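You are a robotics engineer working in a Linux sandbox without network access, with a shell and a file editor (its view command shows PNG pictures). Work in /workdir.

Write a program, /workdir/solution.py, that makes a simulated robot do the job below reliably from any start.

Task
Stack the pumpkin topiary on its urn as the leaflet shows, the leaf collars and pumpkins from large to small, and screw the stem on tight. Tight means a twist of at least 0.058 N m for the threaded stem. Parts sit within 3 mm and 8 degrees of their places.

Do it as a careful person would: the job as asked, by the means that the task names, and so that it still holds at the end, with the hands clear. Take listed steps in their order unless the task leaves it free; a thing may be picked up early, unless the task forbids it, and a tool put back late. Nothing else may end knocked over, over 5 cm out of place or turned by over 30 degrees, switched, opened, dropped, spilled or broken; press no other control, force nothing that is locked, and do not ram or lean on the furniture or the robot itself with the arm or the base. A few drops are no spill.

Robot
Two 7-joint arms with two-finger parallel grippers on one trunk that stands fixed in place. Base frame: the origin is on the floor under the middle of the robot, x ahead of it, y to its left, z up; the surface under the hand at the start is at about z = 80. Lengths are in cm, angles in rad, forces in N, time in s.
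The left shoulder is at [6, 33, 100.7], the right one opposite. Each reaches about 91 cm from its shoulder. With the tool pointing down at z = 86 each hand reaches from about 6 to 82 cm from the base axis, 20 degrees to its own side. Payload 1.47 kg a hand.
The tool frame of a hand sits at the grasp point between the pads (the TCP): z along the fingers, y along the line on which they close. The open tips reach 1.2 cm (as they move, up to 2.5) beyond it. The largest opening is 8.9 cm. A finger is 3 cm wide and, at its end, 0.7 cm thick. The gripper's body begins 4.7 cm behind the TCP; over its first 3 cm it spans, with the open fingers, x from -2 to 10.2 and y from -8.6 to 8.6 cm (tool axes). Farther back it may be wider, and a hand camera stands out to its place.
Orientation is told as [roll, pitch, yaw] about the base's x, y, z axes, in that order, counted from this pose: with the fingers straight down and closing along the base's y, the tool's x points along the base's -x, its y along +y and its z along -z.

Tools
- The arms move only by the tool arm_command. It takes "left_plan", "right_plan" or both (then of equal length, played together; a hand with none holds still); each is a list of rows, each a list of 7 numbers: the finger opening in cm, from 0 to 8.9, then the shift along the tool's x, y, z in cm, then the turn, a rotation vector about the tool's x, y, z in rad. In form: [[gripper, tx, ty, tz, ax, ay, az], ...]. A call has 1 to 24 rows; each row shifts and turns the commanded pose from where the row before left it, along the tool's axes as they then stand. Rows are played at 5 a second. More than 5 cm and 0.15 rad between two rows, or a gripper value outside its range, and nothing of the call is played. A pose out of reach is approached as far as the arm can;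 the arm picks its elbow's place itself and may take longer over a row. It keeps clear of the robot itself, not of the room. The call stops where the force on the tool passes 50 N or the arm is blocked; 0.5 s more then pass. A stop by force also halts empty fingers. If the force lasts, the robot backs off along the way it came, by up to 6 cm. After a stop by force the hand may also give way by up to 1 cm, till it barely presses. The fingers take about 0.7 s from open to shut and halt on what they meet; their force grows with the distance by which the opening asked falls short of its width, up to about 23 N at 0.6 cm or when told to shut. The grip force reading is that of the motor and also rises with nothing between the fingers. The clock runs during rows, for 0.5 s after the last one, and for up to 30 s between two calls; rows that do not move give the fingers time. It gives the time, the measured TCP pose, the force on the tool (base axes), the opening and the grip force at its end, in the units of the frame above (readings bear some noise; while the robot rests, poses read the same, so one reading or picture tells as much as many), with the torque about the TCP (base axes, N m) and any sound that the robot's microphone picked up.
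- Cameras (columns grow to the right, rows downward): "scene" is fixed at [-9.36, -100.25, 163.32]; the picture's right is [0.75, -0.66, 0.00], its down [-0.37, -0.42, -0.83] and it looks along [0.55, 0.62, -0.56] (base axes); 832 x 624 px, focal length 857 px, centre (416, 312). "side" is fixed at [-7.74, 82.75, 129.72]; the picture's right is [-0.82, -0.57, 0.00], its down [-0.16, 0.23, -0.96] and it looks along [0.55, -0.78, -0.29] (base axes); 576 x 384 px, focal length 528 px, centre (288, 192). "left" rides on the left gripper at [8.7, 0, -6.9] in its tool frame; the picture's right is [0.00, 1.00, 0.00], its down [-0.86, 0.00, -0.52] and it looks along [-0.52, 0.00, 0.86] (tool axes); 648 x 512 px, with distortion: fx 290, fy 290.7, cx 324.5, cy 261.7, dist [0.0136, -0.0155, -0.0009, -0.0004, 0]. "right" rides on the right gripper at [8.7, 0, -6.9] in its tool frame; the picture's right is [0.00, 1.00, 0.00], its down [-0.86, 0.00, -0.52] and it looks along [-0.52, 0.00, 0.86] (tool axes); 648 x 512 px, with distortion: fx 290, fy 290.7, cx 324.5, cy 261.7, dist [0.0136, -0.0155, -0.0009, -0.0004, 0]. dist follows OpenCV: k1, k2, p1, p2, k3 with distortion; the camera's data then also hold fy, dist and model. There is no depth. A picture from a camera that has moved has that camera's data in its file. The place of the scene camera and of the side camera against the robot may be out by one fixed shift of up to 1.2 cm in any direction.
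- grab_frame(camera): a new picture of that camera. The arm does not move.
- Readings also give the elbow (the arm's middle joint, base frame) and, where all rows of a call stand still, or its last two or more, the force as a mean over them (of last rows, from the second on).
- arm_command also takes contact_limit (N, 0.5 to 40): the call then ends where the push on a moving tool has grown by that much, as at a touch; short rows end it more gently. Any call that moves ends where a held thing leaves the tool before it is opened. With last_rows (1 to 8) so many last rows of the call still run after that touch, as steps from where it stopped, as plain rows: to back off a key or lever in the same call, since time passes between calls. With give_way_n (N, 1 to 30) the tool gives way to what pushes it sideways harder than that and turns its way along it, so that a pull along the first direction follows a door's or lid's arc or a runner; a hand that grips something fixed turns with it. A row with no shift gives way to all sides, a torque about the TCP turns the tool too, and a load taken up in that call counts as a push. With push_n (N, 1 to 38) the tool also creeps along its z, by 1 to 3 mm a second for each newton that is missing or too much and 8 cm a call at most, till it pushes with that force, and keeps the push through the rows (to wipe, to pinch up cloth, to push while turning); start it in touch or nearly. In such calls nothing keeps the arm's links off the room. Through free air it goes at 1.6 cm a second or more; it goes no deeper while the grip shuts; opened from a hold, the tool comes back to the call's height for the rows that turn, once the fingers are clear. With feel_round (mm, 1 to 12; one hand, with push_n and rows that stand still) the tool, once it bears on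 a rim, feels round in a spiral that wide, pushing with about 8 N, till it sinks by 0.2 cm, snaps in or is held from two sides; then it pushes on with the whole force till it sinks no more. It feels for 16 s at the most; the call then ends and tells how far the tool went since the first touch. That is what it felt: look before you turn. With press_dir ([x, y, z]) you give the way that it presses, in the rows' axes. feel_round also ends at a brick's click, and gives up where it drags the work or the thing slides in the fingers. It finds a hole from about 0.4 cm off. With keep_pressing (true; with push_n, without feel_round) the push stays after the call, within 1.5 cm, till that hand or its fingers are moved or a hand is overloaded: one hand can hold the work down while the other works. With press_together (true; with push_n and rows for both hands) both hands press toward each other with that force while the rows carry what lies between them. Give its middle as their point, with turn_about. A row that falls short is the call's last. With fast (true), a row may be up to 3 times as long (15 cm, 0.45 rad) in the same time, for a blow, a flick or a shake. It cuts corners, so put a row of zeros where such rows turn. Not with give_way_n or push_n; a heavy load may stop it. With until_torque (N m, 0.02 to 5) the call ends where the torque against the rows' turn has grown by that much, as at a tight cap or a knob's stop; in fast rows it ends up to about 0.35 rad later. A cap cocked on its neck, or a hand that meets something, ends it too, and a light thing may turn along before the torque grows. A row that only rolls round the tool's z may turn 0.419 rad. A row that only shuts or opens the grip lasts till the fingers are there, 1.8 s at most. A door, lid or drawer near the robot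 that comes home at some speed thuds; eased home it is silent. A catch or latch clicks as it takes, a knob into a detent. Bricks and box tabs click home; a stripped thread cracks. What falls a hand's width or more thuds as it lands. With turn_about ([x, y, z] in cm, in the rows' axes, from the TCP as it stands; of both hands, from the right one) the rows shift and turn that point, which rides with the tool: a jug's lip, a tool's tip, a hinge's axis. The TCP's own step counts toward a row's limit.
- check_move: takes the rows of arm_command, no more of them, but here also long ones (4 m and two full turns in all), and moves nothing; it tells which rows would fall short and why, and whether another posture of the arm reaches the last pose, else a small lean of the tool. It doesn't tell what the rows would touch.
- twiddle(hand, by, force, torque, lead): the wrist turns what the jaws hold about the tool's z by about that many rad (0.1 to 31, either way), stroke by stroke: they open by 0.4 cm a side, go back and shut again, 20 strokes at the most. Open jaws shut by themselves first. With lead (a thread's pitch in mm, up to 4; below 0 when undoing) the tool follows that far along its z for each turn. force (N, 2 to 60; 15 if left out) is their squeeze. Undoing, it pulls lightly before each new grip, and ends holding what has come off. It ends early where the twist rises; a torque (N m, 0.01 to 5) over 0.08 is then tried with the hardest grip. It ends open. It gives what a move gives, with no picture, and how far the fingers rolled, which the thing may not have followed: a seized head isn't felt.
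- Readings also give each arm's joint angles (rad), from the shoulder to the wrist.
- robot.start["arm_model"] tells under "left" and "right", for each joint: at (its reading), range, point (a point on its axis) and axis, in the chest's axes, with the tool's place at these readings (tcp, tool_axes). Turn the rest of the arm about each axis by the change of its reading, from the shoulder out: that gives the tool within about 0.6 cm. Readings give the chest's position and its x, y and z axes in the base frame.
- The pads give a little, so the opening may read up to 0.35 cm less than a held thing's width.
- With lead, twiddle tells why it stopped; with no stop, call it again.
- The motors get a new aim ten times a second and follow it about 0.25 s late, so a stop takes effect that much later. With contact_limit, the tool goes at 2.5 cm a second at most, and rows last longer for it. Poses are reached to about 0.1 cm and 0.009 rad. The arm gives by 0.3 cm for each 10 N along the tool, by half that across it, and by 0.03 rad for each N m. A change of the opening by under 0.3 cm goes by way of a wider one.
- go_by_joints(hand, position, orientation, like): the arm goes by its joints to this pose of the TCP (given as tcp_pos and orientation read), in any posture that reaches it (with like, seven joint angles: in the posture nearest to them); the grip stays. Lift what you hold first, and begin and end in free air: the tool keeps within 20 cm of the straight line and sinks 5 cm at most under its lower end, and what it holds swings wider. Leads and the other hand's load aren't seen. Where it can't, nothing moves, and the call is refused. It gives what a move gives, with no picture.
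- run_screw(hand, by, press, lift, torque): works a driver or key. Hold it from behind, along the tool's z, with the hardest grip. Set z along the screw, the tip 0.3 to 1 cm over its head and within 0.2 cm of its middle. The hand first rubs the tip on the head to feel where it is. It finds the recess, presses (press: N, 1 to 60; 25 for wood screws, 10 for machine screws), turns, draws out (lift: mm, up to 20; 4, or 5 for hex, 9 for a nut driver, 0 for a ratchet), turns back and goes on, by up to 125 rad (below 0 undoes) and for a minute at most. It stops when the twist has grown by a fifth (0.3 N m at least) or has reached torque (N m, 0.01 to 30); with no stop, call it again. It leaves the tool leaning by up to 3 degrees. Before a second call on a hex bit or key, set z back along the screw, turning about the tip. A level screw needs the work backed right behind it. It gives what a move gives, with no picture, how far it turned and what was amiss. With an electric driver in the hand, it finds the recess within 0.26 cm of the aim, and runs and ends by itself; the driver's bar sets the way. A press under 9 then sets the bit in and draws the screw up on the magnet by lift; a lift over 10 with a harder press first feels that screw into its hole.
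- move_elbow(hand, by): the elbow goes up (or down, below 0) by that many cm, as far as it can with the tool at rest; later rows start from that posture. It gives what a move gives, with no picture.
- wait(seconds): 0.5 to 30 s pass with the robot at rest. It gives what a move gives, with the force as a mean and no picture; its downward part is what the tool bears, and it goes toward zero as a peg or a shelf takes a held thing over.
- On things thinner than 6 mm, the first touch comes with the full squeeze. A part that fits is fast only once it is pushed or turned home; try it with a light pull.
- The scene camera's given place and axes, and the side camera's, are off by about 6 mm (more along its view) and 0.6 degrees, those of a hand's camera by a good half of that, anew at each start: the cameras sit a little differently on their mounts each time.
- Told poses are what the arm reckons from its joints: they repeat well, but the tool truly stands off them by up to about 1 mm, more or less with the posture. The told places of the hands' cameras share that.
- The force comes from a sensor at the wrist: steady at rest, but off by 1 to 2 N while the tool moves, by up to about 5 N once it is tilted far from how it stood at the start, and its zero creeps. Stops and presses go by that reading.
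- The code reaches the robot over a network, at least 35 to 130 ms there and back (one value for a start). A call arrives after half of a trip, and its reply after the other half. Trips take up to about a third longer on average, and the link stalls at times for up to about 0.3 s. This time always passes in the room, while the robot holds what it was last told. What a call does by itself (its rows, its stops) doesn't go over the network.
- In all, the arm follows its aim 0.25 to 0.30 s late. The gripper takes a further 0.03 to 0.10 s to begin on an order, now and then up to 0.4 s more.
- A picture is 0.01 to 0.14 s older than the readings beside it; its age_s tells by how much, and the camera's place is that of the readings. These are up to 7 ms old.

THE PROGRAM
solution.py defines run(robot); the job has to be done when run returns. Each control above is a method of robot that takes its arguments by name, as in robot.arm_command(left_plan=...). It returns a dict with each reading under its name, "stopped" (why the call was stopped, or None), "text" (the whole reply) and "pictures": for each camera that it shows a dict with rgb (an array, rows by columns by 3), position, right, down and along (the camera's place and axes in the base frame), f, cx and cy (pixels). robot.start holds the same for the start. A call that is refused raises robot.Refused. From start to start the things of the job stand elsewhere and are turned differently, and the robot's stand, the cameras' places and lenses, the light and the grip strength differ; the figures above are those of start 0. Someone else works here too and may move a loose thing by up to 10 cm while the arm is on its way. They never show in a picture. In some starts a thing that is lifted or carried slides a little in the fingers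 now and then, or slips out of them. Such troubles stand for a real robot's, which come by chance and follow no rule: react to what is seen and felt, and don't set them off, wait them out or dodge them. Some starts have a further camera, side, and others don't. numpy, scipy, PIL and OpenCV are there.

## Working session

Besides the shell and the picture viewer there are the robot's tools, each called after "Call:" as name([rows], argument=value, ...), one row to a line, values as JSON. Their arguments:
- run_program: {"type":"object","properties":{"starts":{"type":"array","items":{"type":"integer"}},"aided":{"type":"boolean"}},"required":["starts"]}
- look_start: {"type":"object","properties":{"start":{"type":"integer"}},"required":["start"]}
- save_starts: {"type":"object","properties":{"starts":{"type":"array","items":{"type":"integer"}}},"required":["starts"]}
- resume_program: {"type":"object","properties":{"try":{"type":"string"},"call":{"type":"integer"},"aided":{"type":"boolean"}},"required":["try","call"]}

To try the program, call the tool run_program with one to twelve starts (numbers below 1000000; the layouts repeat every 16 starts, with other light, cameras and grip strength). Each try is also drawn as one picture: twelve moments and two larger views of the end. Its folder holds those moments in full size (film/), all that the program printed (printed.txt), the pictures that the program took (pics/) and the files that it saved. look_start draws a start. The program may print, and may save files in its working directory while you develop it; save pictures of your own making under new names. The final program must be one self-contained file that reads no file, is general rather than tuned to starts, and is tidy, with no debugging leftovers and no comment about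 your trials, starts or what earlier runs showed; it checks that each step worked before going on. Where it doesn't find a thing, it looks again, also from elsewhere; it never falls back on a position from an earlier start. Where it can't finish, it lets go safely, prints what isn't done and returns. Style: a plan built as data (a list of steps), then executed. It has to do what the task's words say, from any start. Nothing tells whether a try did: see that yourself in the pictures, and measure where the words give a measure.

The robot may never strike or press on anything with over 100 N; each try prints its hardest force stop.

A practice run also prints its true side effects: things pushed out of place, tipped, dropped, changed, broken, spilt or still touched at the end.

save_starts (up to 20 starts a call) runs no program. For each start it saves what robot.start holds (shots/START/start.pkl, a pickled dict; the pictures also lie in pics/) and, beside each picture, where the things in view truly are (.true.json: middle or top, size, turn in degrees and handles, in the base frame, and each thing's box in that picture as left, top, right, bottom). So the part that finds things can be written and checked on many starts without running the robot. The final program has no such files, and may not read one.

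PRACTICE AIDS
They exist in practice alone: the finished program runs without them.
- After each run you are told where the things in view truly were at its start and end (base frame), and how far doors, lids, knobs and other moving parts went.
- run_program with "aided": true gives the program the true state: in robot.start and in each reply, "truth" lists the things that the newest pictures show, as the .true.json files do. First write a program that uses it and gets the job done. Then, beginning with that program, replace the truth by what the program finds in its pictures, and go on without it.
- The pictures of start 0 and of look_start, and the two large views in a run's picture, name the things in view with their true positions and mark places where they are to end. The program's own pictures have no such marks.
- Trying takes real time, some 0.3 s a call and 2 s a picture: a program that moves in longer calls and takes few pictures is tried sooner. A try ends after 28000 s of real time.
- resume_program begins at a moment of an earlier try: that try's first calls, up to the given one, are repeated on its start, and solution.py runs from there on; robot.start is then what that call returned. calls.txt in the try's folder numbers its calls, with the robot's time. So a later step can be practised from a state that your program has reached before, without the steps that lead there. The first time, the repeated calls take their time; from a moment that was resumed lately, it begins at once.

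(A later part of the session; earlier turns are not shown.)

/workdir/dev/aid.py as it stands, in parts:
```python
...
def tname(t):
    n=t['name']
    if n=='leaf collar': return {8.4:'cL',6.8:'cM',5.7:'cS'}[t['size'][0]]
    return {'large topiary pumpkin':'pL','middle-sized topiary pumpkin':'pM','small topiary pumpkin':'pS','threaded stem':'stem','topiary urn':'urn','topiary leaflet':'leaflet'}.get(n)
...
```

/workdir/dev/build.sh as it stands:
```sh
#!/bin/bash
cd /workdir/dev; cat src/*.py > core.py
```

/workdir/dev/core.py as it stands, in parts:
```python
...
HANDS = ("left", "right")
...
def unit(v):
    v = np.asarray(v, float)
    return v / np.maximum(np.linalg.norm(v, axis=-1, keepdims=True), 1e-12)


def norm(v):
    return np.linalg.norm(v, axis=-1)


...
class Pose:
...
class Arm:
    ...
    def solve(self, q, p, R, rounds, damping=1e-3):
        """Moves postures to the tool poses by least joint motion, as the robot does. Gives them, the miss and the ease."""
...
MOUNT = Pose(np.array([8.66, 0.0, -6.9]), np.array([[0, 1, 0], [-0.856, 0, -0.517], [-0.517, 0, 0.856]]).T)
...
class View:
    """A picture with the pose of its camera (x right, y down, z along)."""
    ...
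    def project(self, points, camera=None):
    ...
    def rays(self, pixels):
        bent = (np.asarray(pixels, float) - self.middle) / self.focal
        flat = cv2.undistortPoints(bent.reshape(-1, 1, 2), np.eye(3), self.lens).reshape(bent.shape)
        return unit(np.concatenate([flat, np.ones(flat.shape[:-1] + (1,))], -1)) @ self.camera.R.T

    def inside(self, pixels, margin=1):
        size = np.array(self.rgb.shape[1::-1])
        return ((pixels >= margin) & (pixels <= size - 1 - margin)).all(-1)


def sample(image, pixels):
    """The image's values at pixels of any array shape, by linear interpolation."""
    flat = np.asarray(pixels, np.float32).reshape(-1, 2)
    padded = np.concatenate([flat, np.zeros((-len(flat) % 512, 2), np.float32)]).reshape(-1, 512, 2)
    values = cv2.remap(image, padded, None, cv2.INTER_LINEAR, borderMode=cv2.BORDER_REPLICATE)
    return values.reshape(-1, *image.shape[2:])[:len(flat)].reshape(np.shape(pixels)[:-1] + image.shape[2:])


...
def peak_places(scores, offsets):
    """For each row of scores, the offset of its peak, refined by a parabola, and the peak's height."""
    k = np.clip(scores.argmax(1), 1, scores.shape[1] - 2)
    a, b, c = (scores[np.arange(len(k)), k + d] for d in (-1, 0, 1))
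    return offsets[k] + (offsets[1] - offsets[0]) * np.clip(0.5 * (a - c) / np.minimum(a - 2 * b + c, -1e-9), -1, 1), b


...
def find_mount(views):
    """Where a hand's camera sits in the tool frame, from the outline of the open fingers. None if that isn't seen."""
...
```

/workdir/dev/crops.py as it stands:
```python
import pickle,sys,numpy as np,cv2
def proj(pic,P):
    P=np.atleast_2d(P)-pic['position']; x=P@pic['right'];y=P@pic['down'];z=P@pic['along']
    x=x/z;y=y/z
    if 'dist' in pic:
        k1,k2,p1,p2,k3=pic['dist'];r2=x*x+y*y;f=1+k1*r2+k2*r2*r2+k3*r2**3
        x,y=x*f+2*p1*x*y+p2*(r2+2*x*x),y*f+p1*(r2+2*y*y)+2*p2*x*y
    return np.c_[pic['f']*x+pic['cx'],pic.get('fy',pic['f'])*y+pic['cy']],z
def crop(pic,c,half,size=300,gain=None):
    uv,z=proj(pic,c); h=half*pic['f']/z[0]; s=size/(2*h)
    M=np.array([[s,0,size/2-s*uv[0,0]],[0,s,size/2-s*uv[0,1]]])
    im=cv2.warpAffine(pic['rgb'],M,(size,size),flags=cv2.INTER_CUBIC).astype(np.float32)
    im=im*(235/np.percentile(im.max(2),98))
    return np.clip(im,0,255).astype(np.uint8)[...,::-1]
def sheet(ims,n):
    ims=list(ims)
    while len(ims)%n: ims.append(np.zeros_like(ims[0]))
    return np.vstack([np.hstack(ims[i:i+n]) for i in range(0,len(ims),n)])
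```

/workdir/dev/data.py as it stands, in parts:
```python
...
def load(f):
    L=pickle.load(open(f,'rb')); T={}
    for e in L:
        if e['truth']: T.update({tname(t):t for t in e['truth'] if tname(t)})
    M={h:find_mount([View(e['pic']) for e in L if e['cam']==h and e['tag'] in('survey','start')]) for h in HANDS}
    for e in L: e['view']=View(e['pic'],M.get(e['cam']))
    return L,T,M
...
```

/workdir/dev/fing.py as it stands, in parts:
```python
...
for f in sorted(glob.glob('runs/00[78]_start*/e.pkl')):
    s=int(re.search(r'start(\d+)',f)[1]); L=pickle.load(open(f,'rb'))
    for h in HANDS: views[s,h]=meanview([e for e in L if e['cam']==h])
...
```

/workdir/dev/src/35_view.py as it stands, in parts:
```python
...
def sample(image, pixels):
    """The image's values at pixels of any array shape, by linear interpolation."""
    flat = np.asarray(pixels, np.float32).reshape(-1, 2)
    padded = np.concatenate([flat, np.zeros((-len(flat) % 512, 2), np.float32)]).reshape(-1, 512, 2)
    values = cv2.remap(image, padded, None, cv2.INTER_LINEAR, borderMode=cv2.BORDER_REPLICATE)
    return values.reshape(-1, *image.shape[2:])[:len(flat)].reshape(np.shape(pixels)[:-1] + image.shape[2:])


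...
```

View /workdir/dev/v.jpg

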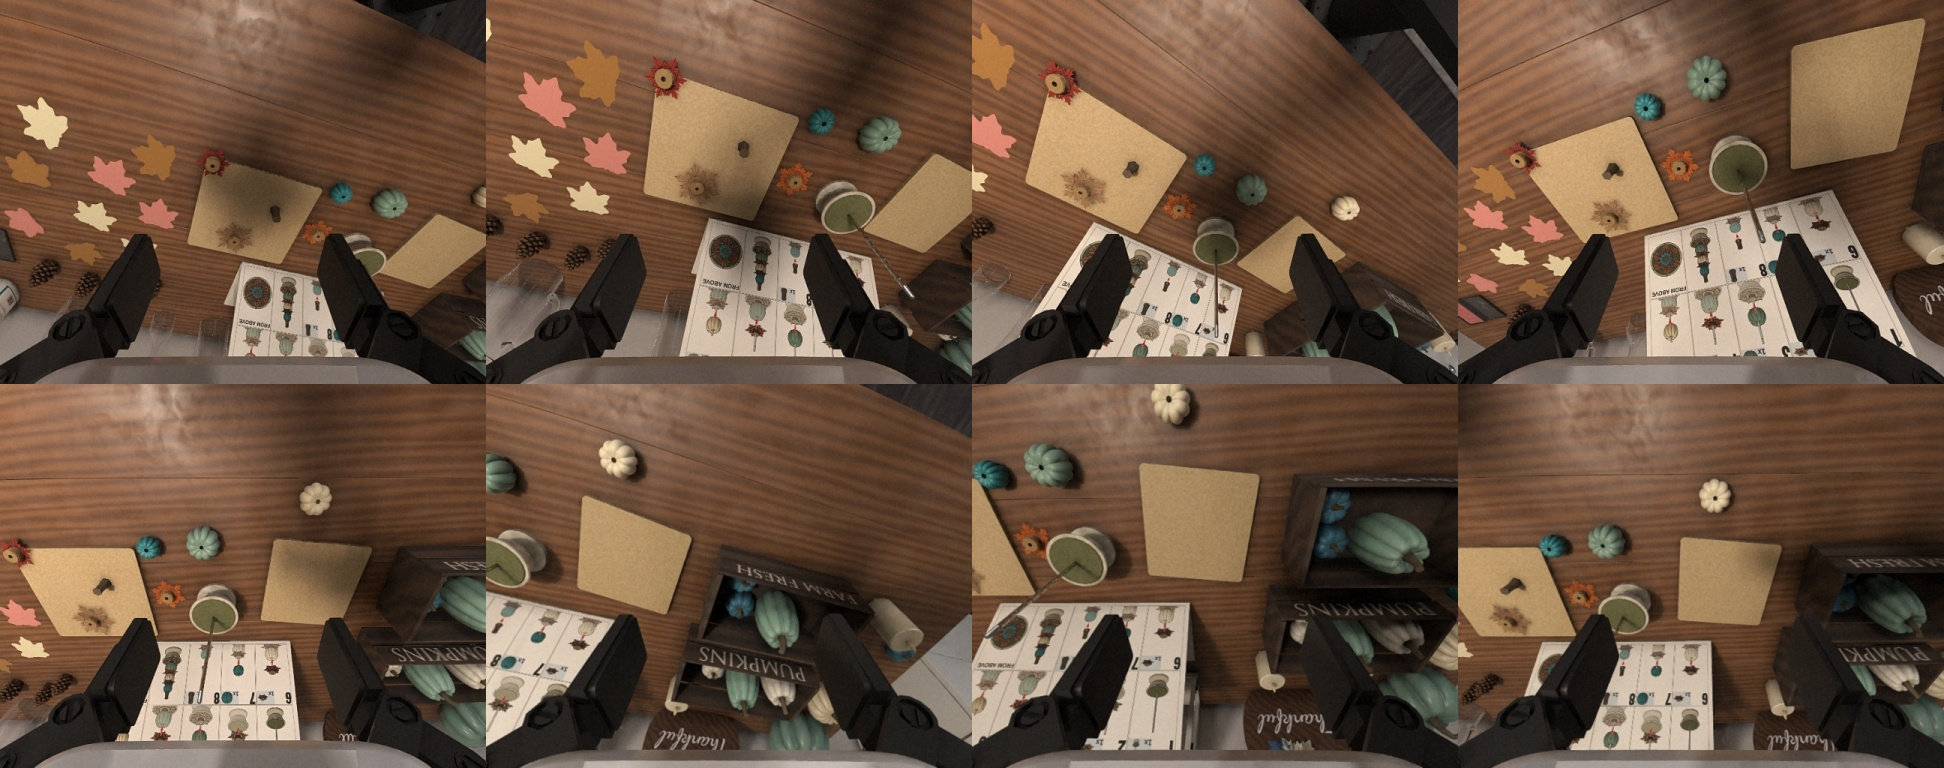

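```bash
cd /workdir && cat > dev/sum2.py <<'E'
import sys; sys.path.insert(0,'dev')
from aid import *
import json,glob
for s in range(16):
    th={}
    for f in sorted(glob.glob(f'shots/{s}/pics/*.true.json')):
        for t in json.load(open(f))['things']:
            if 'size' in t and tname(t): th[tname(t)]=t
    print(s,' '.join(f"{n}({t['centre'][0]:.0f},{t['centre'][1]:.0f},{t['centre'][2]:.1f}{'' if t['tilt']==0 or n=='leaflet' else ' t%d'%t['tilt']})" for n,t in sorted(th.items())))
E
python3 dev/sum2.py
```

```text
0 cL(74,-47,81.5 t14) cM(46,-28,81.0 t8) cS(54,-48,81.7) pL(49,-12,82.2) pM(66,2,82.8) pS(50,14,82.5) stem(46,-4,81.7) urn(65,-15,91.5)
1 cL(57,-51,81.7) cM(64,-30,81.7) cS(51,-39,81.7) pL(62,11,83.1) pM(64,-0,82.8) pS(76,9,81.6) stem(54,-31,82.6) urn(51,-15,91.5)
2 cL(66,-53,81.5 t14) cM(56,-32,81.7) cS(53,-54,81.5 t16) pL(70,-4,82.7 t29) pM(82,15,81.9 t180) pS(62,13,82.5) stem(53,-1,80.9 t94) urn(55,-15,91.5)
3 cL(75,-42,81.7) cM(69,-24,80.8) cS(58,-51,81.7) pL(56,-15,82.2) pM(49,4,81.9 t180) pS(57,-25,81.6) stem(65,-36,82.6) urn(70,-14,91.5)
4 cL(59,-33,81.7) cM(47,-30,81.5 t16) cS(54,-54,81.7) pL(45,-3,82.2) pM(72,13,82.3 t29) pS(46,-20,81.6) stem(68,-19,81.7) urn(57,-16,91.5)
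5 cL(61,-51,81.7) cM(63,-22,80.8) cS(48,-42,81.7) pL(48,13,83.1) pM(66,-10,81.9) pS(44,-1,82.1 t118) stem(58,-41,82.6) urn(48,-13,91.5)
6 cL(63,-52,81.5 t13) cM(62,-36,81.7) cS(47,-54,81.1 t11) pL(55,-21,82.2) pM(58,11,82.8) pS(45,-6,81.6) stem(51,-39,82.6) urn(66,-14,91.5)
7 cL(69,-37,81.7) cM(71,-16,81.7) cS(56,-39,81.5 t19) pL(56,6,82.2) pM(55,16,81.9) pS(73,15,82.5) stem(76,4,81.7) urn(67,-3,91.5)
8 cL(77,-36,81.2 t10) cM(51,4,80.8) cS(60,-31,81.7) pL(51,-7,82.2) pM(73,5,82.8) pS(66,10,82.5) stem(62,-44,81.7) urn(64,-11,91.5)
9 cL(56,-58,81.2 t10) cM(48,-14,80.8) cS(45,-33,81.4 t16) pL(49,10,82.7 t25) pM(60,3,82.8) pS(46,-23,81.6) stem(69,-18,81.7) urn(60,-22,91.5)
10 cL(65,-51,81.7) cM(45,-32,81.4 t14) cS(45,-22,80.8) pL(54,14,83.1) pM(60,-2,82.8) pS(45,-4,81.6) stem(48,-56,80.9 t94) urn(58,-17,91.5)
11 cL(66,-54,81.2 t8) cM(71,-34,81.7) cS(50,-20,80.8) pL(49,14,82.4 t8) pM(51,-7,81.9) pS(62,-24,81.6) stem(62,-45,82.6) urn(63,-13,91.5)
12 cL(71,-40,81.3 t10) cM(49,-21,81.1 t10) cS(52,-40,81.4 t18) pL(54,28,83.1) pM(50,-2,81.9) pS(60,14,82.5) stem(58,-7,81.7) urn(68,2,91.5)
13 cL(52,-45,81.2 t10) cM(66,-9,80.8) cS(46,-24,81.4 t15) pL(44,24,82.6 t20) pM(76,19,81.9) pS(55,2,81.6 t180) stem(64,1,81.7) urn(47,-5,91.5)
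14 cL(72,-40,81.5 t15) cM(50,-27,81.7) cS(50,-43,81.4 t16) pL(50,2,83.1) pM(64,19,82.8) pS(65,-2,81.6 t180) stem(48,-9,81.7) urn(63,-8,91.5)
15 cL(60,-35,81.7) cM(51,-14,81.6 t17) cS(47,-39,81.5 t19) pL(56,23,83.1) pM(59,10,82.3 t22) pS(65,-10,81.6) stem(47,-1,81.7) urn(59,-0,91.5)
```

```bash
cd /workdir && cat > dev/cache.py <<'E'
import sys; sys.path.insert(0,'/workdir/dev')
from data import *
M={}
for s,f in files():
    L,T,m=load(f); M[s]=m; print(s,{h:(None if v is None else v.p) for h,v in m.items()})
pickle.dump({s:{h:(None if v is None else (v.p,v.R)) for h,v in m.items()} for s,m in M.items()},open('/workdir/dev/mounts.pkl','wb'))
E
python3 dev/cache.py
cat > dev/data.py <<'E'
import sys; sys.path.insert(0,'/workdir/dev')
from aid import *
import glob,re
MOUNTS=pickle.load(open('/workdir/dev/mounts.pkl','rb'))
def load(f):
    L=pickle.load(open(f,'rb')); T={}; s=int(re.search(r'start(\d+)',f)[1])
    for e in L:
        if e['truth']: T.update({tname(t):t for t in e['truth'] if tname(t)})
        e['T']=dict(T)
    if s in MOUNTS and '/00' in f: M={h:Pose(*v) if v else MOUNT for h,v in MOUNTS[s].items()}
    else: M={h:find_mount([View(e['pic']) for e in L if e['cam']==h and e['tag'] in('survey','start')]) for h in HANDS}
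    L=[e for e in L if e['tag']!='calib']
    for e in L: e['view']=View(e['pic'],M.get(e['cam']))
    return L,T,M
def files(pat='/workdir/runs/00[78]_start*/e.pkl'): return sorted((int(re.search(r'start(\d+)',f)[1]),f) for f in glob.glob(pat))
def vcrop(v,c,half,size=200,gain=True):
    c=np.array(c,float); d=unit(c-v.camera.p); x=unit(np.cross(v.camera.R[:,1],d)); y=np.cross(d,x)
    g=np.linspace(-half,half,size); P=c+g[None,:,None]*x+g[:,None,None]*y
    im=cv2.remap(v.rgb,v.project(P).astype(np.float32),None,cv2.INTER_CUBIC)
    if gain: im=im*(235/np.percentile(im.max(2),98))
    return np.clip(im,0,255).astype(np.uint8)[...,::-1].copy()
def label(im,t):
    cv2.putText(im,t,(2,12),0,0.45,(0,255,255),1); return im
E
python3 - <<'E'
import sys; sys.path.insert(0,'/workdir/dev')
from data import *
from crops import sheet
ims=[]
for s,f in files():
    L,T,M=load(f)
    for n in ('pM','pS'):
        es=[e for e in L if e['tag']=='close '+n]
        if es:
            t=es[1]['T'][n]
            ims.append(label(vcrop(es[1]['view'],t['centre'],3.2,230),f"{s} {n} t{t['tilt']}"))
cv2.imwrite('dev/v.jpg',sheet(ims,7))
E
```

```text
16 {'left': array([ 8.14,  0.19, -6.6 ]), 'right': array([ 8.14,  0.33, -6.18])}
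17 {'left': array([ 8.12,  0.08, -6.47]), 'right': array([ 8.57,  0.03, -6.39])}
18 {'left': array([ 8.83, -0.3 , -7.14]), 'right': array([ 8.57,  0.16, -6.26])}
19 {'left': array([ 8.14,  0.09, -6.83]), 'right': array([ 8.8 ,  0.24, -7.26])}
20 {'left': None, 'right': array([ 8.87,  0.15, -7.28])}
21 {'left': array([ 8.92,  0.07, -7.03]), 'right': array([ 8.24,  0.13, -6.72])}
23 {'left': array([ 8.77, -0.06, -6.82]), 'right': array([ 8.51, -0.04, -6.75])}
25 {'left': None, 'right': array([ 8.9 , -0.23, -7.06])}
26 {'left': array([ 8.78,  0.11, -6.92]), 'right': array([ 8.15, -0.16, -6.86])}
28 {'left': array([ 8.43,  0.03, -6.45]), 'right': array([ 8.52,  0.14, -6.62])}
29 {'left': array([ 8.4 , -0.26, -6.68]), 'right': array([ 8.76,  0.18, -7.29])}
30 {'left': array([ 8.51, -0.18, -6.75]), 'right': array([ 9.  , -0.17, -7.67])}
31 {'left': array([ 8.8 , -0.18, -6.94]), 'right': array([ 9.03, -0.2 , -6.99])}
34 {'left': array([ 8.5 , -0.07, -6.93]), 'right': array([ 9.06, -0.09, -7.21])}
```

View /workdir/dev/v.jpg

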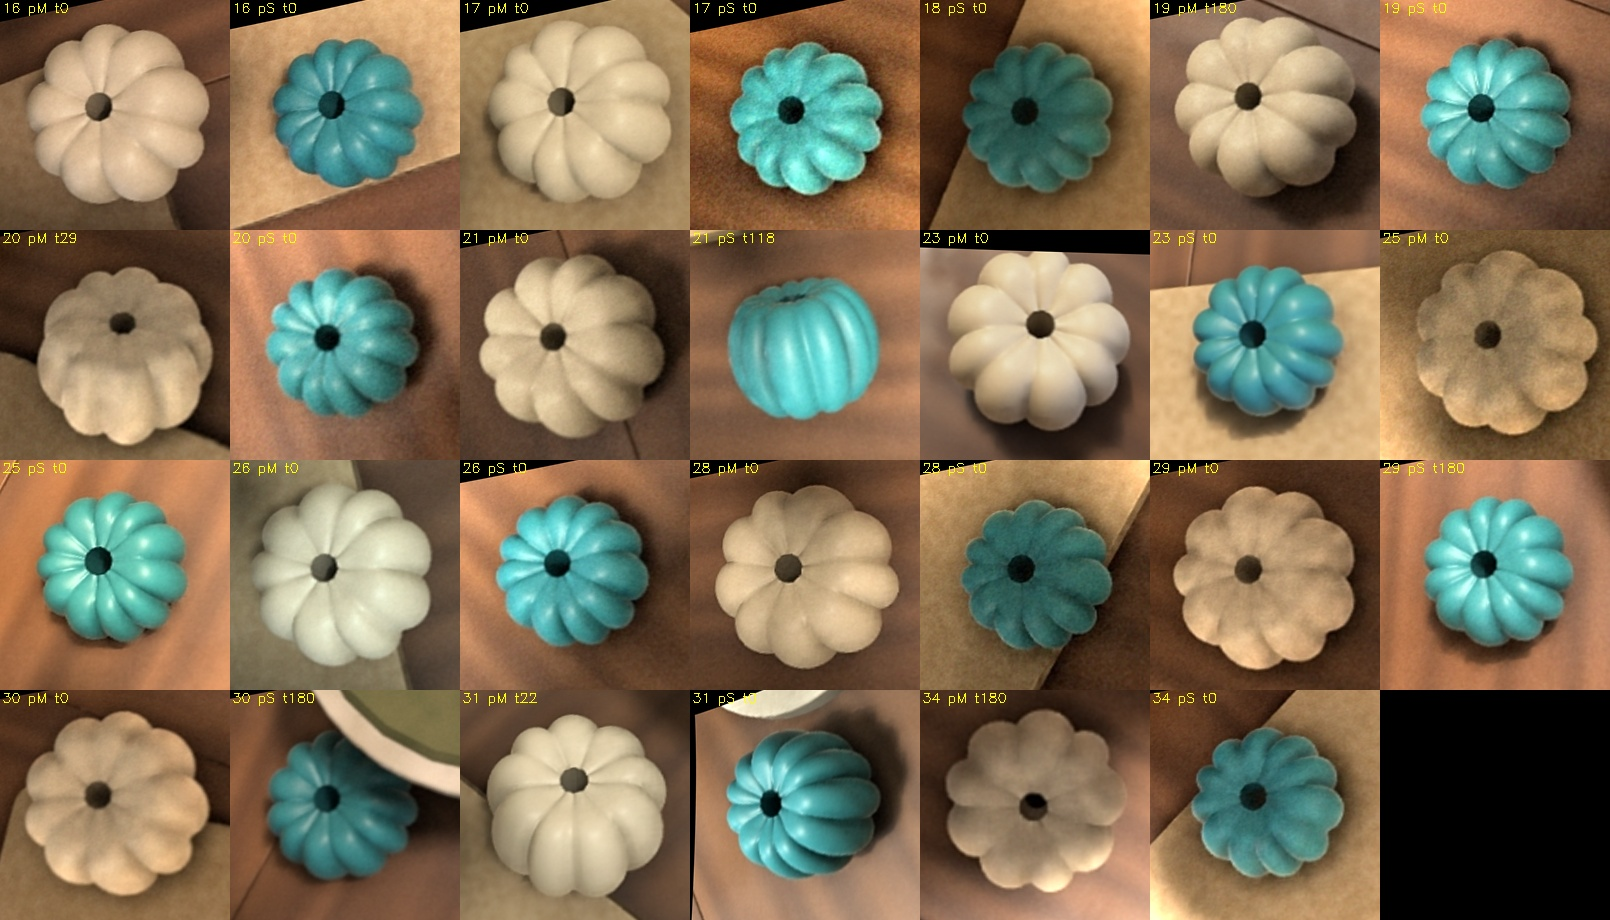

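```bash
cd /workdir && cat > dev/hole.py <<'E'
import sys; sys.path.insert(0,'/workdir/dev')
from data import *
def tri(views,px):
    A=np.zeros((3,3));b=np.zeros(3)
    for v,p in zip(views,px):
        d=v.rays(np.array(p)); Q=np.eye(3)-np.outer(d,d); A+=Q;b+=Q@v.camera.p
    X=np.linalg.solve(A,b); return X,[float(norm(v.project(X)-p)) for v,p in zip(views,px)]
def hole_px(v,c):
    g=cv2.GaussianBlur(np.log(v.rgb[...,1]+5),(0,0),0.7); p=v.project(c); r=0.38*290/norm(c-v.camera.p)
    a=np.linspace(0,2*np.pi,32,endpoint=False); D=np.c_[np.cos(a),np.sin(a)]
    G=np.stack(np.meshgrid(np.arange(-28,29),np.arange(-28,29)),-1).reshape(-1,1,2)+p
    sc=np.percentile(sample(g,G+1.35*r*D)-sample(g,G+0.6*r*D),25,axis=1); p=G[sc.argmax(),0]
    for i in range(3):
        o=np.arange(0.5*r,1.6*r,0.25); pr=sample(g,p+o[None,:,None]*D[:,None])
        f,s=peak_places(pr[:,6:]-pr[:,:-6],o[3:-3])
        E=cv2.fitEllipse((p+f[:,None]*D).astype(np.float32)); p=np.array(E[0])
    return p,max(E[1])/2
for s,f in files():
    L,T,M=load(f)
    for n,h in (('pL',2.2),('pM',1.9),('pS',1.6)):
        es=[e for e in L if e['tag']=='close '+n]
        if len(es)==3:
            t=es[1]['T'][n]; c=np.array(t['centre'])
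            if t['tilt'] not in (0,180): continue
            r=[hole_px(e['view'],c+[0,0,0.7*h]) for e in es]
            X,res=tri([e['view'] for e in es],[a for a,b in r])
            print(n,s,t['tilt'],X-c,np.array(res),np.array([b*norm(X-e['view'].camera.p)/290 for (a,b),e in zip(r,es)]))
E
python3 dev/hole.py | sort -s -k1,1
```

```text
pL 16 0 [-0.02  0.06  1.94] [0.53 0.51 0.66] [0.33 0.53 0.52]
pL 17 0 [-0.01 -0.12  1.78] [0.27 0.29 0.56] [0.33 0.53 0.47]
pL 19 0 [ 0.04 -0.01  1.86] [0.16 0.83 0.75] [0.35 0.51 0.5 ]
pL 20 0 [-0.18  0.05  1.02] [0.09 0.1  0.11] [0.32 0.47 0.46]
pL 21 0 [0.03 0.07 1.83] [0.41 0.26 0.31] [0.33 0.48 0.48]
pL 23 0 [-0.12 -0.07  1.92] [0.19 0.65 0.58] [0.35 0.48 0.48]
pL 26 0 [0.06 0.05 1.78] [0.23 0.55 0.51] [0.33 0.5  0.49]
pL 28 0 [-0.06 -0.06  1.78] [0.42 0.96 1.14] [0.35 0.52 0.49]
pL 30 0 [0.1  0.01 1.82] [0.12 0.62 0.6 ] [0.33 0.49 0.48]
pL 31 0 [0.02 0.03 1.76] [0.1  0.5  0.41] [0.35 0.5  0.5 ]
pM 16 0 [-0.   -0.02  1.48] [1.46 0.32 1.74] [0.35 0.52 0.52]
pM 17 0 [-0.03 -0.15  1.61] [0.68 0.63 0.88] [0.34 0.53 0.51]
pM 19 180 [-0.24 -0.11  1.52] [0.2  0.19 0.06] [0.34 0.51 0.52]
pM 21 0 [-0.09  0.03  1.58] [0.27 0.33 0.3 ] [0.32 0.49 0.5 ]
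pM 23 0 [-0.16 -0.07  1.65] [0.6  1.02 1.45] [0.39 0.5  0.54]
pM 25 0 [ 0.22 -0.11  1.49] [0.04 0.14 0.14] [0.33 0.5  0.5 ]
pM 26 0 [0.02 0.07 1.6 ] [0.15 0.17 0.3 ] [0.34 0.49 0.48]
pM 28 0 [-0.03 -0.05  1.56] [0.2  0.15 0.29] [0.35 0.52 0.52]
pM 29 0 [-0.06 -0.04  1.5 ] [0.37 0.6  0.59] [0.34 0.51 0.47]
pM 30 0 [0.05 0.05 1.57] [0.51 0.72 0.69] [0.32 0.48 0.47]
pM 34 180 [0.06 0.03 1.49] [0.13 0.12 0.09] [0.4  0.35 0.39]
pS 16 0 [ 0.08 -0.07  1.27] [0.33 0.36 0.29] [0.34 0.53 0.51]
pS 17 0 [-0.05 -0.11  1.36] [0.7  0.71 1.12] [0.33 0.52 0.46]
pS 18 0 [-0.05 -0.06  1.24] [0.55 0.51 0.19] [0.33 0.48 0.48]
pS 19 0 [ 0.05 -0.02  1.36] [0.23 0.24 0.48] [0.34 0.5  0.49]
pS 20 0 [-0.07  0.07  1.4 ] [0.26 0.32 0.25] [0.32 0.46 0.46]
pS 23 0 [-0.08 -0.1   1.4 ] [0.48 0.68 1.14] [0.33 0.49 0.47]
pS 25 0 [ 0.12 -0.15  1.46] [0.31 0.35 0.61] [0.35 0.5  0.49]
pS 26 0 [0.01 0.11 1.4 ] [0.27 0.3  0.27] [0.33 0.51 0.46]
pS 28 0 [-0.01 -0.02  1.3 ] [0.16 0.2  0.15] [0.34 0.51 0.51]
pS 29 180 [-0.02 -0.11  1.27] [0.21 0.23 0.04] [0.34 0.49 0.49]
pS 30 180 [0.09 0.07 1.3 ] [1.04 0.55 0.89] [0.31 0.48 0.46]
pS 31 0 [-0.01  0.04  1.45] [0.28 0.84 0.64] [0.39 0.53 0.49]
pS 34 0 [0.07 0.04 1.24] [0.55 0.43 0.48] [0.34 0.5  0.51]
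```

```bash
cd /workdir
cat > dev/col.py <<'E'
import sys; sys.path.insert(0,'/workdir/dev')
from data import *
def tone(rgb):
    g=np.log(rgb+4); return np.stack([g.mean(-1),g[...,0]-g[...,1],g[...,1]-g[...,2]],-1)
a=np.linspace(0,2*np.pi,40,endpoint=False); D=np.c_[np.cos(a),np.sin(a),0*a]
out=[]
for s,f in files():
    L,T,M=load(f)
    allt={t['name']:t for e in L if e['truth'] for t in e['truth']}
    for h in HANDS:
        V=[e for e in L if e['cam']==h and e['tag']=='survey']
        tt=[tone(cv2.GaussianBlur(e['view'].rgb,(0,0),1.0)) for e in V]
        G=np.stack(np.meshgrid(np.arange(30,44.),np.arange(-55,25.),[80.]),-1).reshape(-1,3)
        def get(P):
            r=[]
            for e,t in zip(V,tt):
                v=e['view']; px=v.project(P); ok=v.inside(px)&(px[:,1]<300)
                r.append(sample(t,px[ok]))
            return np.vstack(r)
        wood=np.median(get(G),0); S={'wood':get(G)}
        T0=V[0]['T']|{k:v for k,v in V[-1]['T'].items()}
        for n,t in T0.items():
            c=np.array(t['centre'])
            if n[0]=='p': S[n]=get(c+0.6*t['size'][0]/2*D+[0,0,0.3*t['size'][2]])
            elif n[0]=='c':
                S[n]=get(c+2.1*D+[0,0,-0.6]); S['hub'+n]=get(c+0.9*D+[0,0,0.8])
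            elif n=='stem': S[n]=get(c+0.3*D)
            elif n=='urn': S['moss']=get(c*[1,1,0]+2.8*D+[0,0,86]); S['rim']=get(c*[1,1,0]+4.6*D+[0,0,86.2])
            elif n=='leaflet': S['paper']=get(np.array([c+[0,y,0]+k*np.array([0.5,0,0.866]) for y in range(-14,14,2) for k in range(-10,5,2)]))
        S['board']=np.vstack([get(np.array(t['centre'])+6*D+[0,0,0.5]) for n,t in allt.items() if 'board' in n])
        out.append((s,h,wood,S))
pickle.dump(out,open('/workdir/dev/col.pkl','wb'))
E
python3 dev/col.py; python3 - <<'E'
import pickle,numpy as np,cv2
np.set_printoptions(precision=2,suppress=True,linewidth=200)
out=pickle.load(open('/workdir/dev/col.pkl','rb'))
print(np.array([w for s,h,w,S in out]).T)
names=['wood','board','paper','rim','moss','pL','pM','pS','cL','cM','cS','hubcL','hubcM','hubcS','stem']
im=np.full((900,1500,3),255,np.uint8)
cols=[(40,70,120),(100,190,220),(0,0,0),(130,130,130),(30,120,90),(120,200,120),(255,0,255),(200,180,0),(255,0,0),(0,140,255),(0,0,220),(0,200,200),(0,200,200),(0,200,200),(150,0,90)]
for n,c in zip(names,cols):
    m=np.array([np.median(S[n],0)-w for s,h,w,S in out if n in S and len(S[n])>10])
    sd=np.array([1.48*np.median(abs(S[n]-np.median(S[n],0)),0) for s,h,w,S in out if n in S and len(S[n])>10])
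    print(n.ljust(6),np.median(m,0),'between',1.48*np.median(abs(m-np.median(m,0)),0),'within',np.median(sd,0))
    for l,a,b in m:
        cv2.circle(im,(int(900+a*600),int(450-b*700)),5,c,-1)
    l,a,b=np.median(m,0); cv2.putText(im,n,(int(910+a*600),int(440-b*700)),0,0.6,c,2)
cv2.imwrite('/workdir/dev/v.jpg',im)
E
```

```text
Traceback (most recent call last):
  File "/workdir/dev/col.py", line 20, in <module>
    wood=np.median(get(G),0); S={'wood':get(G)}
                   ~~~^^^
  File "/workdir/dev/col.py", line 18, in get
    r.append(sample(t,px[ok]))
             ~~~~~~^^^^^^^^^^
  File "/workdir/dev/core.py", line 310, in sample
    values = cv2.remap(image, padded, None, cv2.INTER_LINEAR, borderMode=cv2.BORDER_REPLICATE)
cv2.error: OpenCV(4.12.0) /io/opencv/modules/imgproc/src/imgwarp.cpp:1703: error: (-215:Assertion failed) !_map1.empty() in function 'remap'

Traceback (most recent call last):
  File "<stdin>", line 3, in <module>
FileNotFoundError: [Errno 2] No such file or directory: '/workdir/dev/col.pkl'
```

View /workdir/dev/v.jpg

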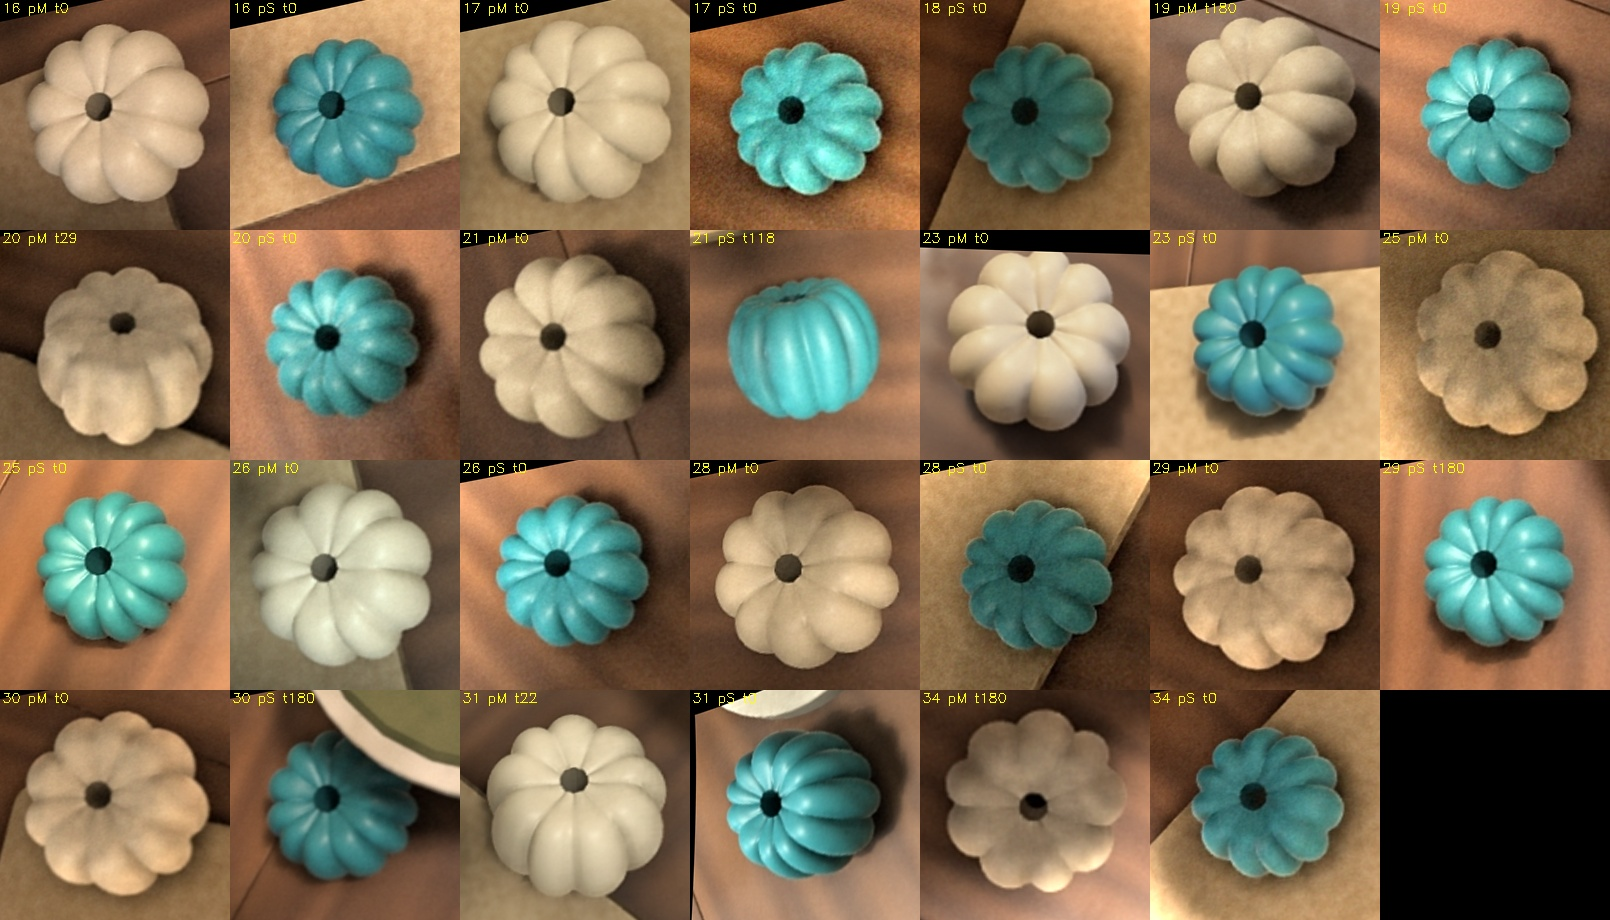

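```bash
cd /workdir && sed -i 's/np.zeros((-len(flat) % 512, 2), np.float32)/np.zeros((512 - len(flat) % 512, 2), np.float32)/' dev/src/35_view.py && dev/build.sh && python3 dev/col.py && cat > dev/colplot.py <<'E'
import pickle,numpy as np,cv2
np.set_printoptions(precision=2,suppress=True,linewidth=200)
out=pickle.load(open('/workdir/dev/col.pkl','rb'))
print(np.array([w for s,h,w,S in out]).T)
names=['wood','board','paper','rim','moss','pL','pM','pS','cL','cM','cS','hubcL','hubcM','hubcS','stem']
im=np.full((600,1000,3),255,np.uint8)
cols=[(40,70,120),(100,190,220),(0,0,0),(130,130,130),(30,120,90),(120,200,120),(255,0,255),(200,180,0),(255,0,0),(0,140,255),(0,0,220),(0,200,200),(0,200,200),(0,200,200),(150,0,90)]
for n,c in zip(names,cols):
    m=np.array([np.median(S[n],0)-w for s,h,w,S in out if n in S and len(S[n])>10])
    sd=np.array([1.48*np.median(abs(S[n]-np.median(S[n],0)),0) for s,h,w,S in out if n in S and len(S[n])>10])
    print(n.ljust(6),np.median(m,0),'between',1.48*np.median(abs(m-np.median(m,0)),0),'within',np.median(sd,0))
    for l,a,b in m:
        cv2.circle(im,(int(650+a*450),int(300-b*500)),3,c,-1)
    l,a,b=np.median(m,0); cv2.putText(im,n,(int(660+a*450),int(290-b*500)),0,0.5,c,1)
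cv2.imwrite('/workdir/dev/v.png',im)
E
python3 dev/colplot.py
```

```text
[[4.38 4.44 4.38 4.31 4.34 4.11 4.52 4.31 4.59 4.44 4.67 4.57 4.77 4.48 4.46 4.35 4.59 4.13 4.46 4.41 4.72 4.44 4.53 4.31 4.61 4.38 4.55 4.51]
 [0.34 0.34 0.28 0.33 0.38 0.38 0.31 0.36 0.27 0.34 0.29 0.31 0.29 0.39 0.33 0.38 0.17 0.34 0.31 0.38 0.32 0.32 0.33 0.37 0.25 0.29 0.3  0.3 ]
 [0.22 0.25 0.24 0.33 0.33 0.36 0.25 0.3  0.22 0.27 0.25 0.28 0.25 0.28 0.3  0.37 0.16 0.31 0.26 0.3  0.25 0.25 0.25 0.31 0.22 0.28 0.22 0.22]]
wood   [0. 0. 0.] between [0. 0. 0.] within [0.26 0.05 0.07]
board  [ 0.47 -0.12  0.07] between [0.1  0.02 0.03] within [0.15 0.01 0.01]
paper  [ 0.71 -0.23 -0.16] between [0.08 0.02 0.02] within [0.13 0.01 0.01]
rim    [ 0.22 -0.21 -0.03] between [0.23 0.03 0.06] within [0.28 0.04 0.07]
moss   [-0.02 -0.26  0.16] between [0.09 0.03 0.02] within [0.1  0.01 0.02]
pL     [ 0.29 -0.44 -0.09] between [0.13 0.03 0.03] within [0.13 0.01 0.01]
pM     [ 0.67 -0.19 -0.04] between [0.07 0.03 0.02] within [0.1  0.01 0.01]
pS     [-0.01 -0.91 -0.23] between [0.15 0.04 0.02] within [0.18 0.06 0.01]
cL     [ 0.12 -0.02  0.11] between [0.19 0.01 0.02] within [0.12 0.01 0.02]
cM     [-0.13  0.36  0.39] between [0.1  0.03 0.04] within [0.16 0.05 0.05]
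cS     [-0.25  0.44 -0.02] between [0.18 0.06 0.04] within [0.19 0.16 0.05]
hubcL  [ 0.27 -0.06  0.14] between [0.11 0.02 0.02] within [0.11 0.01 0.01]
hubcM  [ 0.19 -0.04  0.18] between [0.13 0.03 0.03] within [0.1  0.03 0.02]
hubcS  [ 0.24 -0.06  0.15] between [0.17 0.02 0.03] within [0.13 0.02 0.02]
stem   [-0.51 -0.09  0.  ] between [0.29 0.03 0.04] within [0.17 0.02 0.02]
```

```bash
cd /workdir && sed -i "s/^names=/out=[(s,h,np.r_[np.percentile(S['board'][:,0],75),np.median(S['board'],0)[1:]],S) for s,h,w,S in out]; print(np.array([w for s,h,w,S in out]).T)\nnames=/; s/650+a\*450/550+a*600/; s/660+a\*450/560+a*600/; s/b\*500/b*700/g" dev/colplot.py && python3 dev/colplot.py | tail -18
```

```text
[[4.81 5.09 4.9  5.07 4.83 4.95 4.97 5.04 5.1  5.   5.14 5.07 5.01 5.07 5.03 5.1  5.05 4.94 4.85 5.02 5.1  5.04 4.98 5.03 5.01 5.   4.99 5.12]
 [0.23 0.21 0.18 0.19 0.27 0.24 0.2  0.22 0.17 0.22 0.18 0.19 0.19 0.25 0.22 0.24 0.07 0.18 0.21 0.23 0.22 0.18 0.22 0.22 0.14 0.14 0.2  0.16]
 [0.32 0.33 0.34 0.36 0.42 0.4  0.35 0.35 0.3  0.34 0.33 0.35 0.32 0.34 0.38 0.42 0.27 0.33 0.36 0.33 0.35 0.3  0.34 0.35 0.3  0.31 0.3  0.28]]
wood   [-0.54  0.12 -0.07] between [0.13 0.02 0.03] within [0.26 0.05 0.07]
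board  [-0.07  0.    0.  ] between [0.03 0.   0.  ] within [0.15 0.01 0.01]
paper  [ 0.23 -0.11 -0.24] between [0.07 0.01 0.01] within [0.13 0.01 0.01]
rim    [-0.32 -0.09 -0.09] between [0.13 0.01 0.05] within [0.28 0.04 0.07]
moss   [-0.53 -0.14  0.09] between [0.08 0.   0.  ] within [0.1  0.01 0.02]
pL     [-0.21 -0.32 -0.16] between [0.13 0.01 0.01] within [0.13 0.01 0.01]
pM     [ 0.12 -0.07 -0.11] between [0.12 0.01 0.01] within [0.1  0.01 0.01]
pS     [-0.55 -0.8  -0.31] between [0.15 0.03 0.01] within [0.18 0.06 0.01]
cL     [-0.43  0.12  0.04] between [0.06 0.   0.01] within [0.12 0.01 0.02]
cM     [-0.68  0.48  0.32] between [0.1  0.02 0.03] within [0.16 0.05 0.05]
cS     [-0.82  0.57 -0.09] between [0.12 0.05 0.02] within [0.19 0.16 0.05]
hubcL  [-0.31  0.08  0.09] between [0.05 0.01 0.01] within [0.11 0.01 0.01]
hubcM  [-0.35  0.08  0.1 ] between [0.07 0.01 0.01] within [0.1  0.03 0.02]
hubcS  [-0.35  0.08  0.09] between [0.13 0.01 0.01] within [0.13 0.02 0.02]
stem   [-1.07  0.04 -0.06] between [0.24 0.03 0.04] within [0.17 0.02 0.02]
```

View /workdir/dev/v.png

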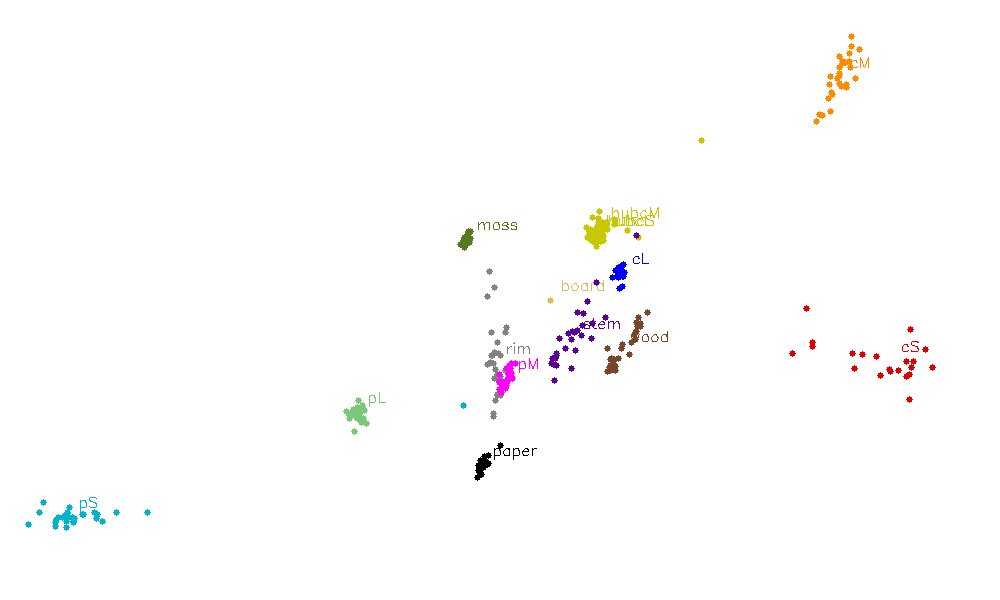

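```bash
cd /workdir && cat > dev/src/55_colour.py <<'E'
# ---------------------------------------------------------------- colours

# Mean and spread of (log brightness, log red/green, log green/blue), counted from the tone of the boards.
PALETTE = {
    "wood": ((-0.62, 0.15, -0.04), (0.35, 0.04, 0.045)),
    "shiny wood": ((-0.35, 0.05, -0.16), (0.25, 0.04, 0.04)),
    "board": ((-0.15, 0.0, 0.0), (0.28, 0.018, 0.022)),
    "paper": ((0.1, -0.11, -0.24), (0.3, 0.025, 0.03)),
    "moss": ((-0.6, -0.14, 0.09), (0.3, 0.025, 0.035)),
    "green": ((-0.3, -0.32, -0.16), (0.35, 0.04, 0.035)),
    "white": ((0.0, -0.07, -0.11), (0.3, 0.02, 0.028)),
    "teal": ((-0.6, -0.78, -0.3), (0.35, 0.17, 0.05)),
    "brown": ((-0.48, 0.12, 0.045), (0.28, 0.022, 0.022)),
    "orange": ((-0.72, 0.48, 0.32), (0.3, 0.09, 0.09)),
    "red": ((-0.85, 0.58, -0.09), (0.3, 0.15, 0.06)),
    "twine": ((-0.38, 0.08, 0.1), (0.28, 0.022, 0.025)),
    "bark": ((-1.25, 0.01, -0.08), (0.3, 0.035, 0.04)),
}


def tones_of(rgb):
    logs = np.log(rgb + 4)
    return np.stack([logs.mean(-1), logs[..., 0] - logs[..., 1], logs[..., 1] - logs[..., 2]], -1)


def colour_shares(tones):
    """For each colour of the palette, how likely it is that these tones show it."""
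    odds = {}
    for name, (mean, spread) in PALETTE.items():
        apart = (((tones - np.float32(mean)) / np.float32(spread)) ** 2).sum(-1)
        odds[name] = (1 + apart / 6) ** -4.5 / math.prod(spread)
    total = sum(odds.values()) + 3
    return {name: value / total for name, value in odds.items()}
E
dev/build.sh; python3 - <<'E'
import sys; sys.path.insert(0,'/workdir/dev')
from data import *
out=pickle.load(open('/workdir/dev/col.pkl','rb'))
REF={(s,h):np.r_[np.percentile(S['board'][:,0],75),np.median(S['board'],0)[1:]] for s,h,w,S in out}
a=np.linspace(0,2*np.pi,12,endpoint=False); D=np.c_[np.cos(a),np.sin(a),0*a]
R={}
for s,f in files()[::2]:
    L,T,M=load(f)
    allt={(t['name'],tuple(t['centre'])):t for e in L if e['truth'] for t in e['truth'] if 'centre' in t}
    for e in L:
        if e['tag']!='survey': continue
        v=e['view']; tt=tones_of(cv2.GaussianBlur(v.rgb,(0,0),1.0))-REF[s,e['cam']]
        for (n,c),t in allt.items():
            if n in('fabric maple leaf','wooden crate'):
                px=v.project(np.array(c)+D*1.0+([-7.5,0,0] if 'crate' in n else 0)); ok=v.inside(px)&(px[:,1]<300)
                if ok.all(): R.setdefault(n,[]).append(np.median(sample(tt.astype(np.float32),px),0))
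print({k[0] for k in allt})
from scipy.cluster.vq import kmeans2
X=np.array(R['fabric maple leaf']); c,l=kmeans2(X*[0.2,1,1],5,seed=1,minit='++')
for k in range(5): print((l==k).sum(),np.median(X[l==k],0),X[l==k].std(0))
X=np.array(R['wooden crate']); print(np.median(X,0),X.std(0))
E
```

```text
{'topiary urn', 'wooden crate', 'threaded stem', 'tall foam gourd', 'large topiary pumpkin', 'glass vase', 'small topiary pumpkin', 'middle bench drawer', 'topiary pumpkin board', 'leaf collar', 'mini pumpkin', 'left bench drawer', 'fabric maple leaf', 'large pine cone', 'topiary collar board', 'lantern door', 'topiary leaflet', 'middle-sized topiary pumpkin'}
55 [-0.06  0.28 -0.19] [0.18 0.02 0.01]
39 [ 0.22 -0.1  -0.08] [0.07 0.01 0.01]
14 [-0.41  0.19  0.29] [0.1  0.01 0.01]
1 [-1.24  0.21  0.32] [0. 0. 0.]
13 [-0.38  0.18  0.25] [0.08 0.01 0.01]
[-1.33  0.01 -0.17] [0.38 0.03 0.04]
```

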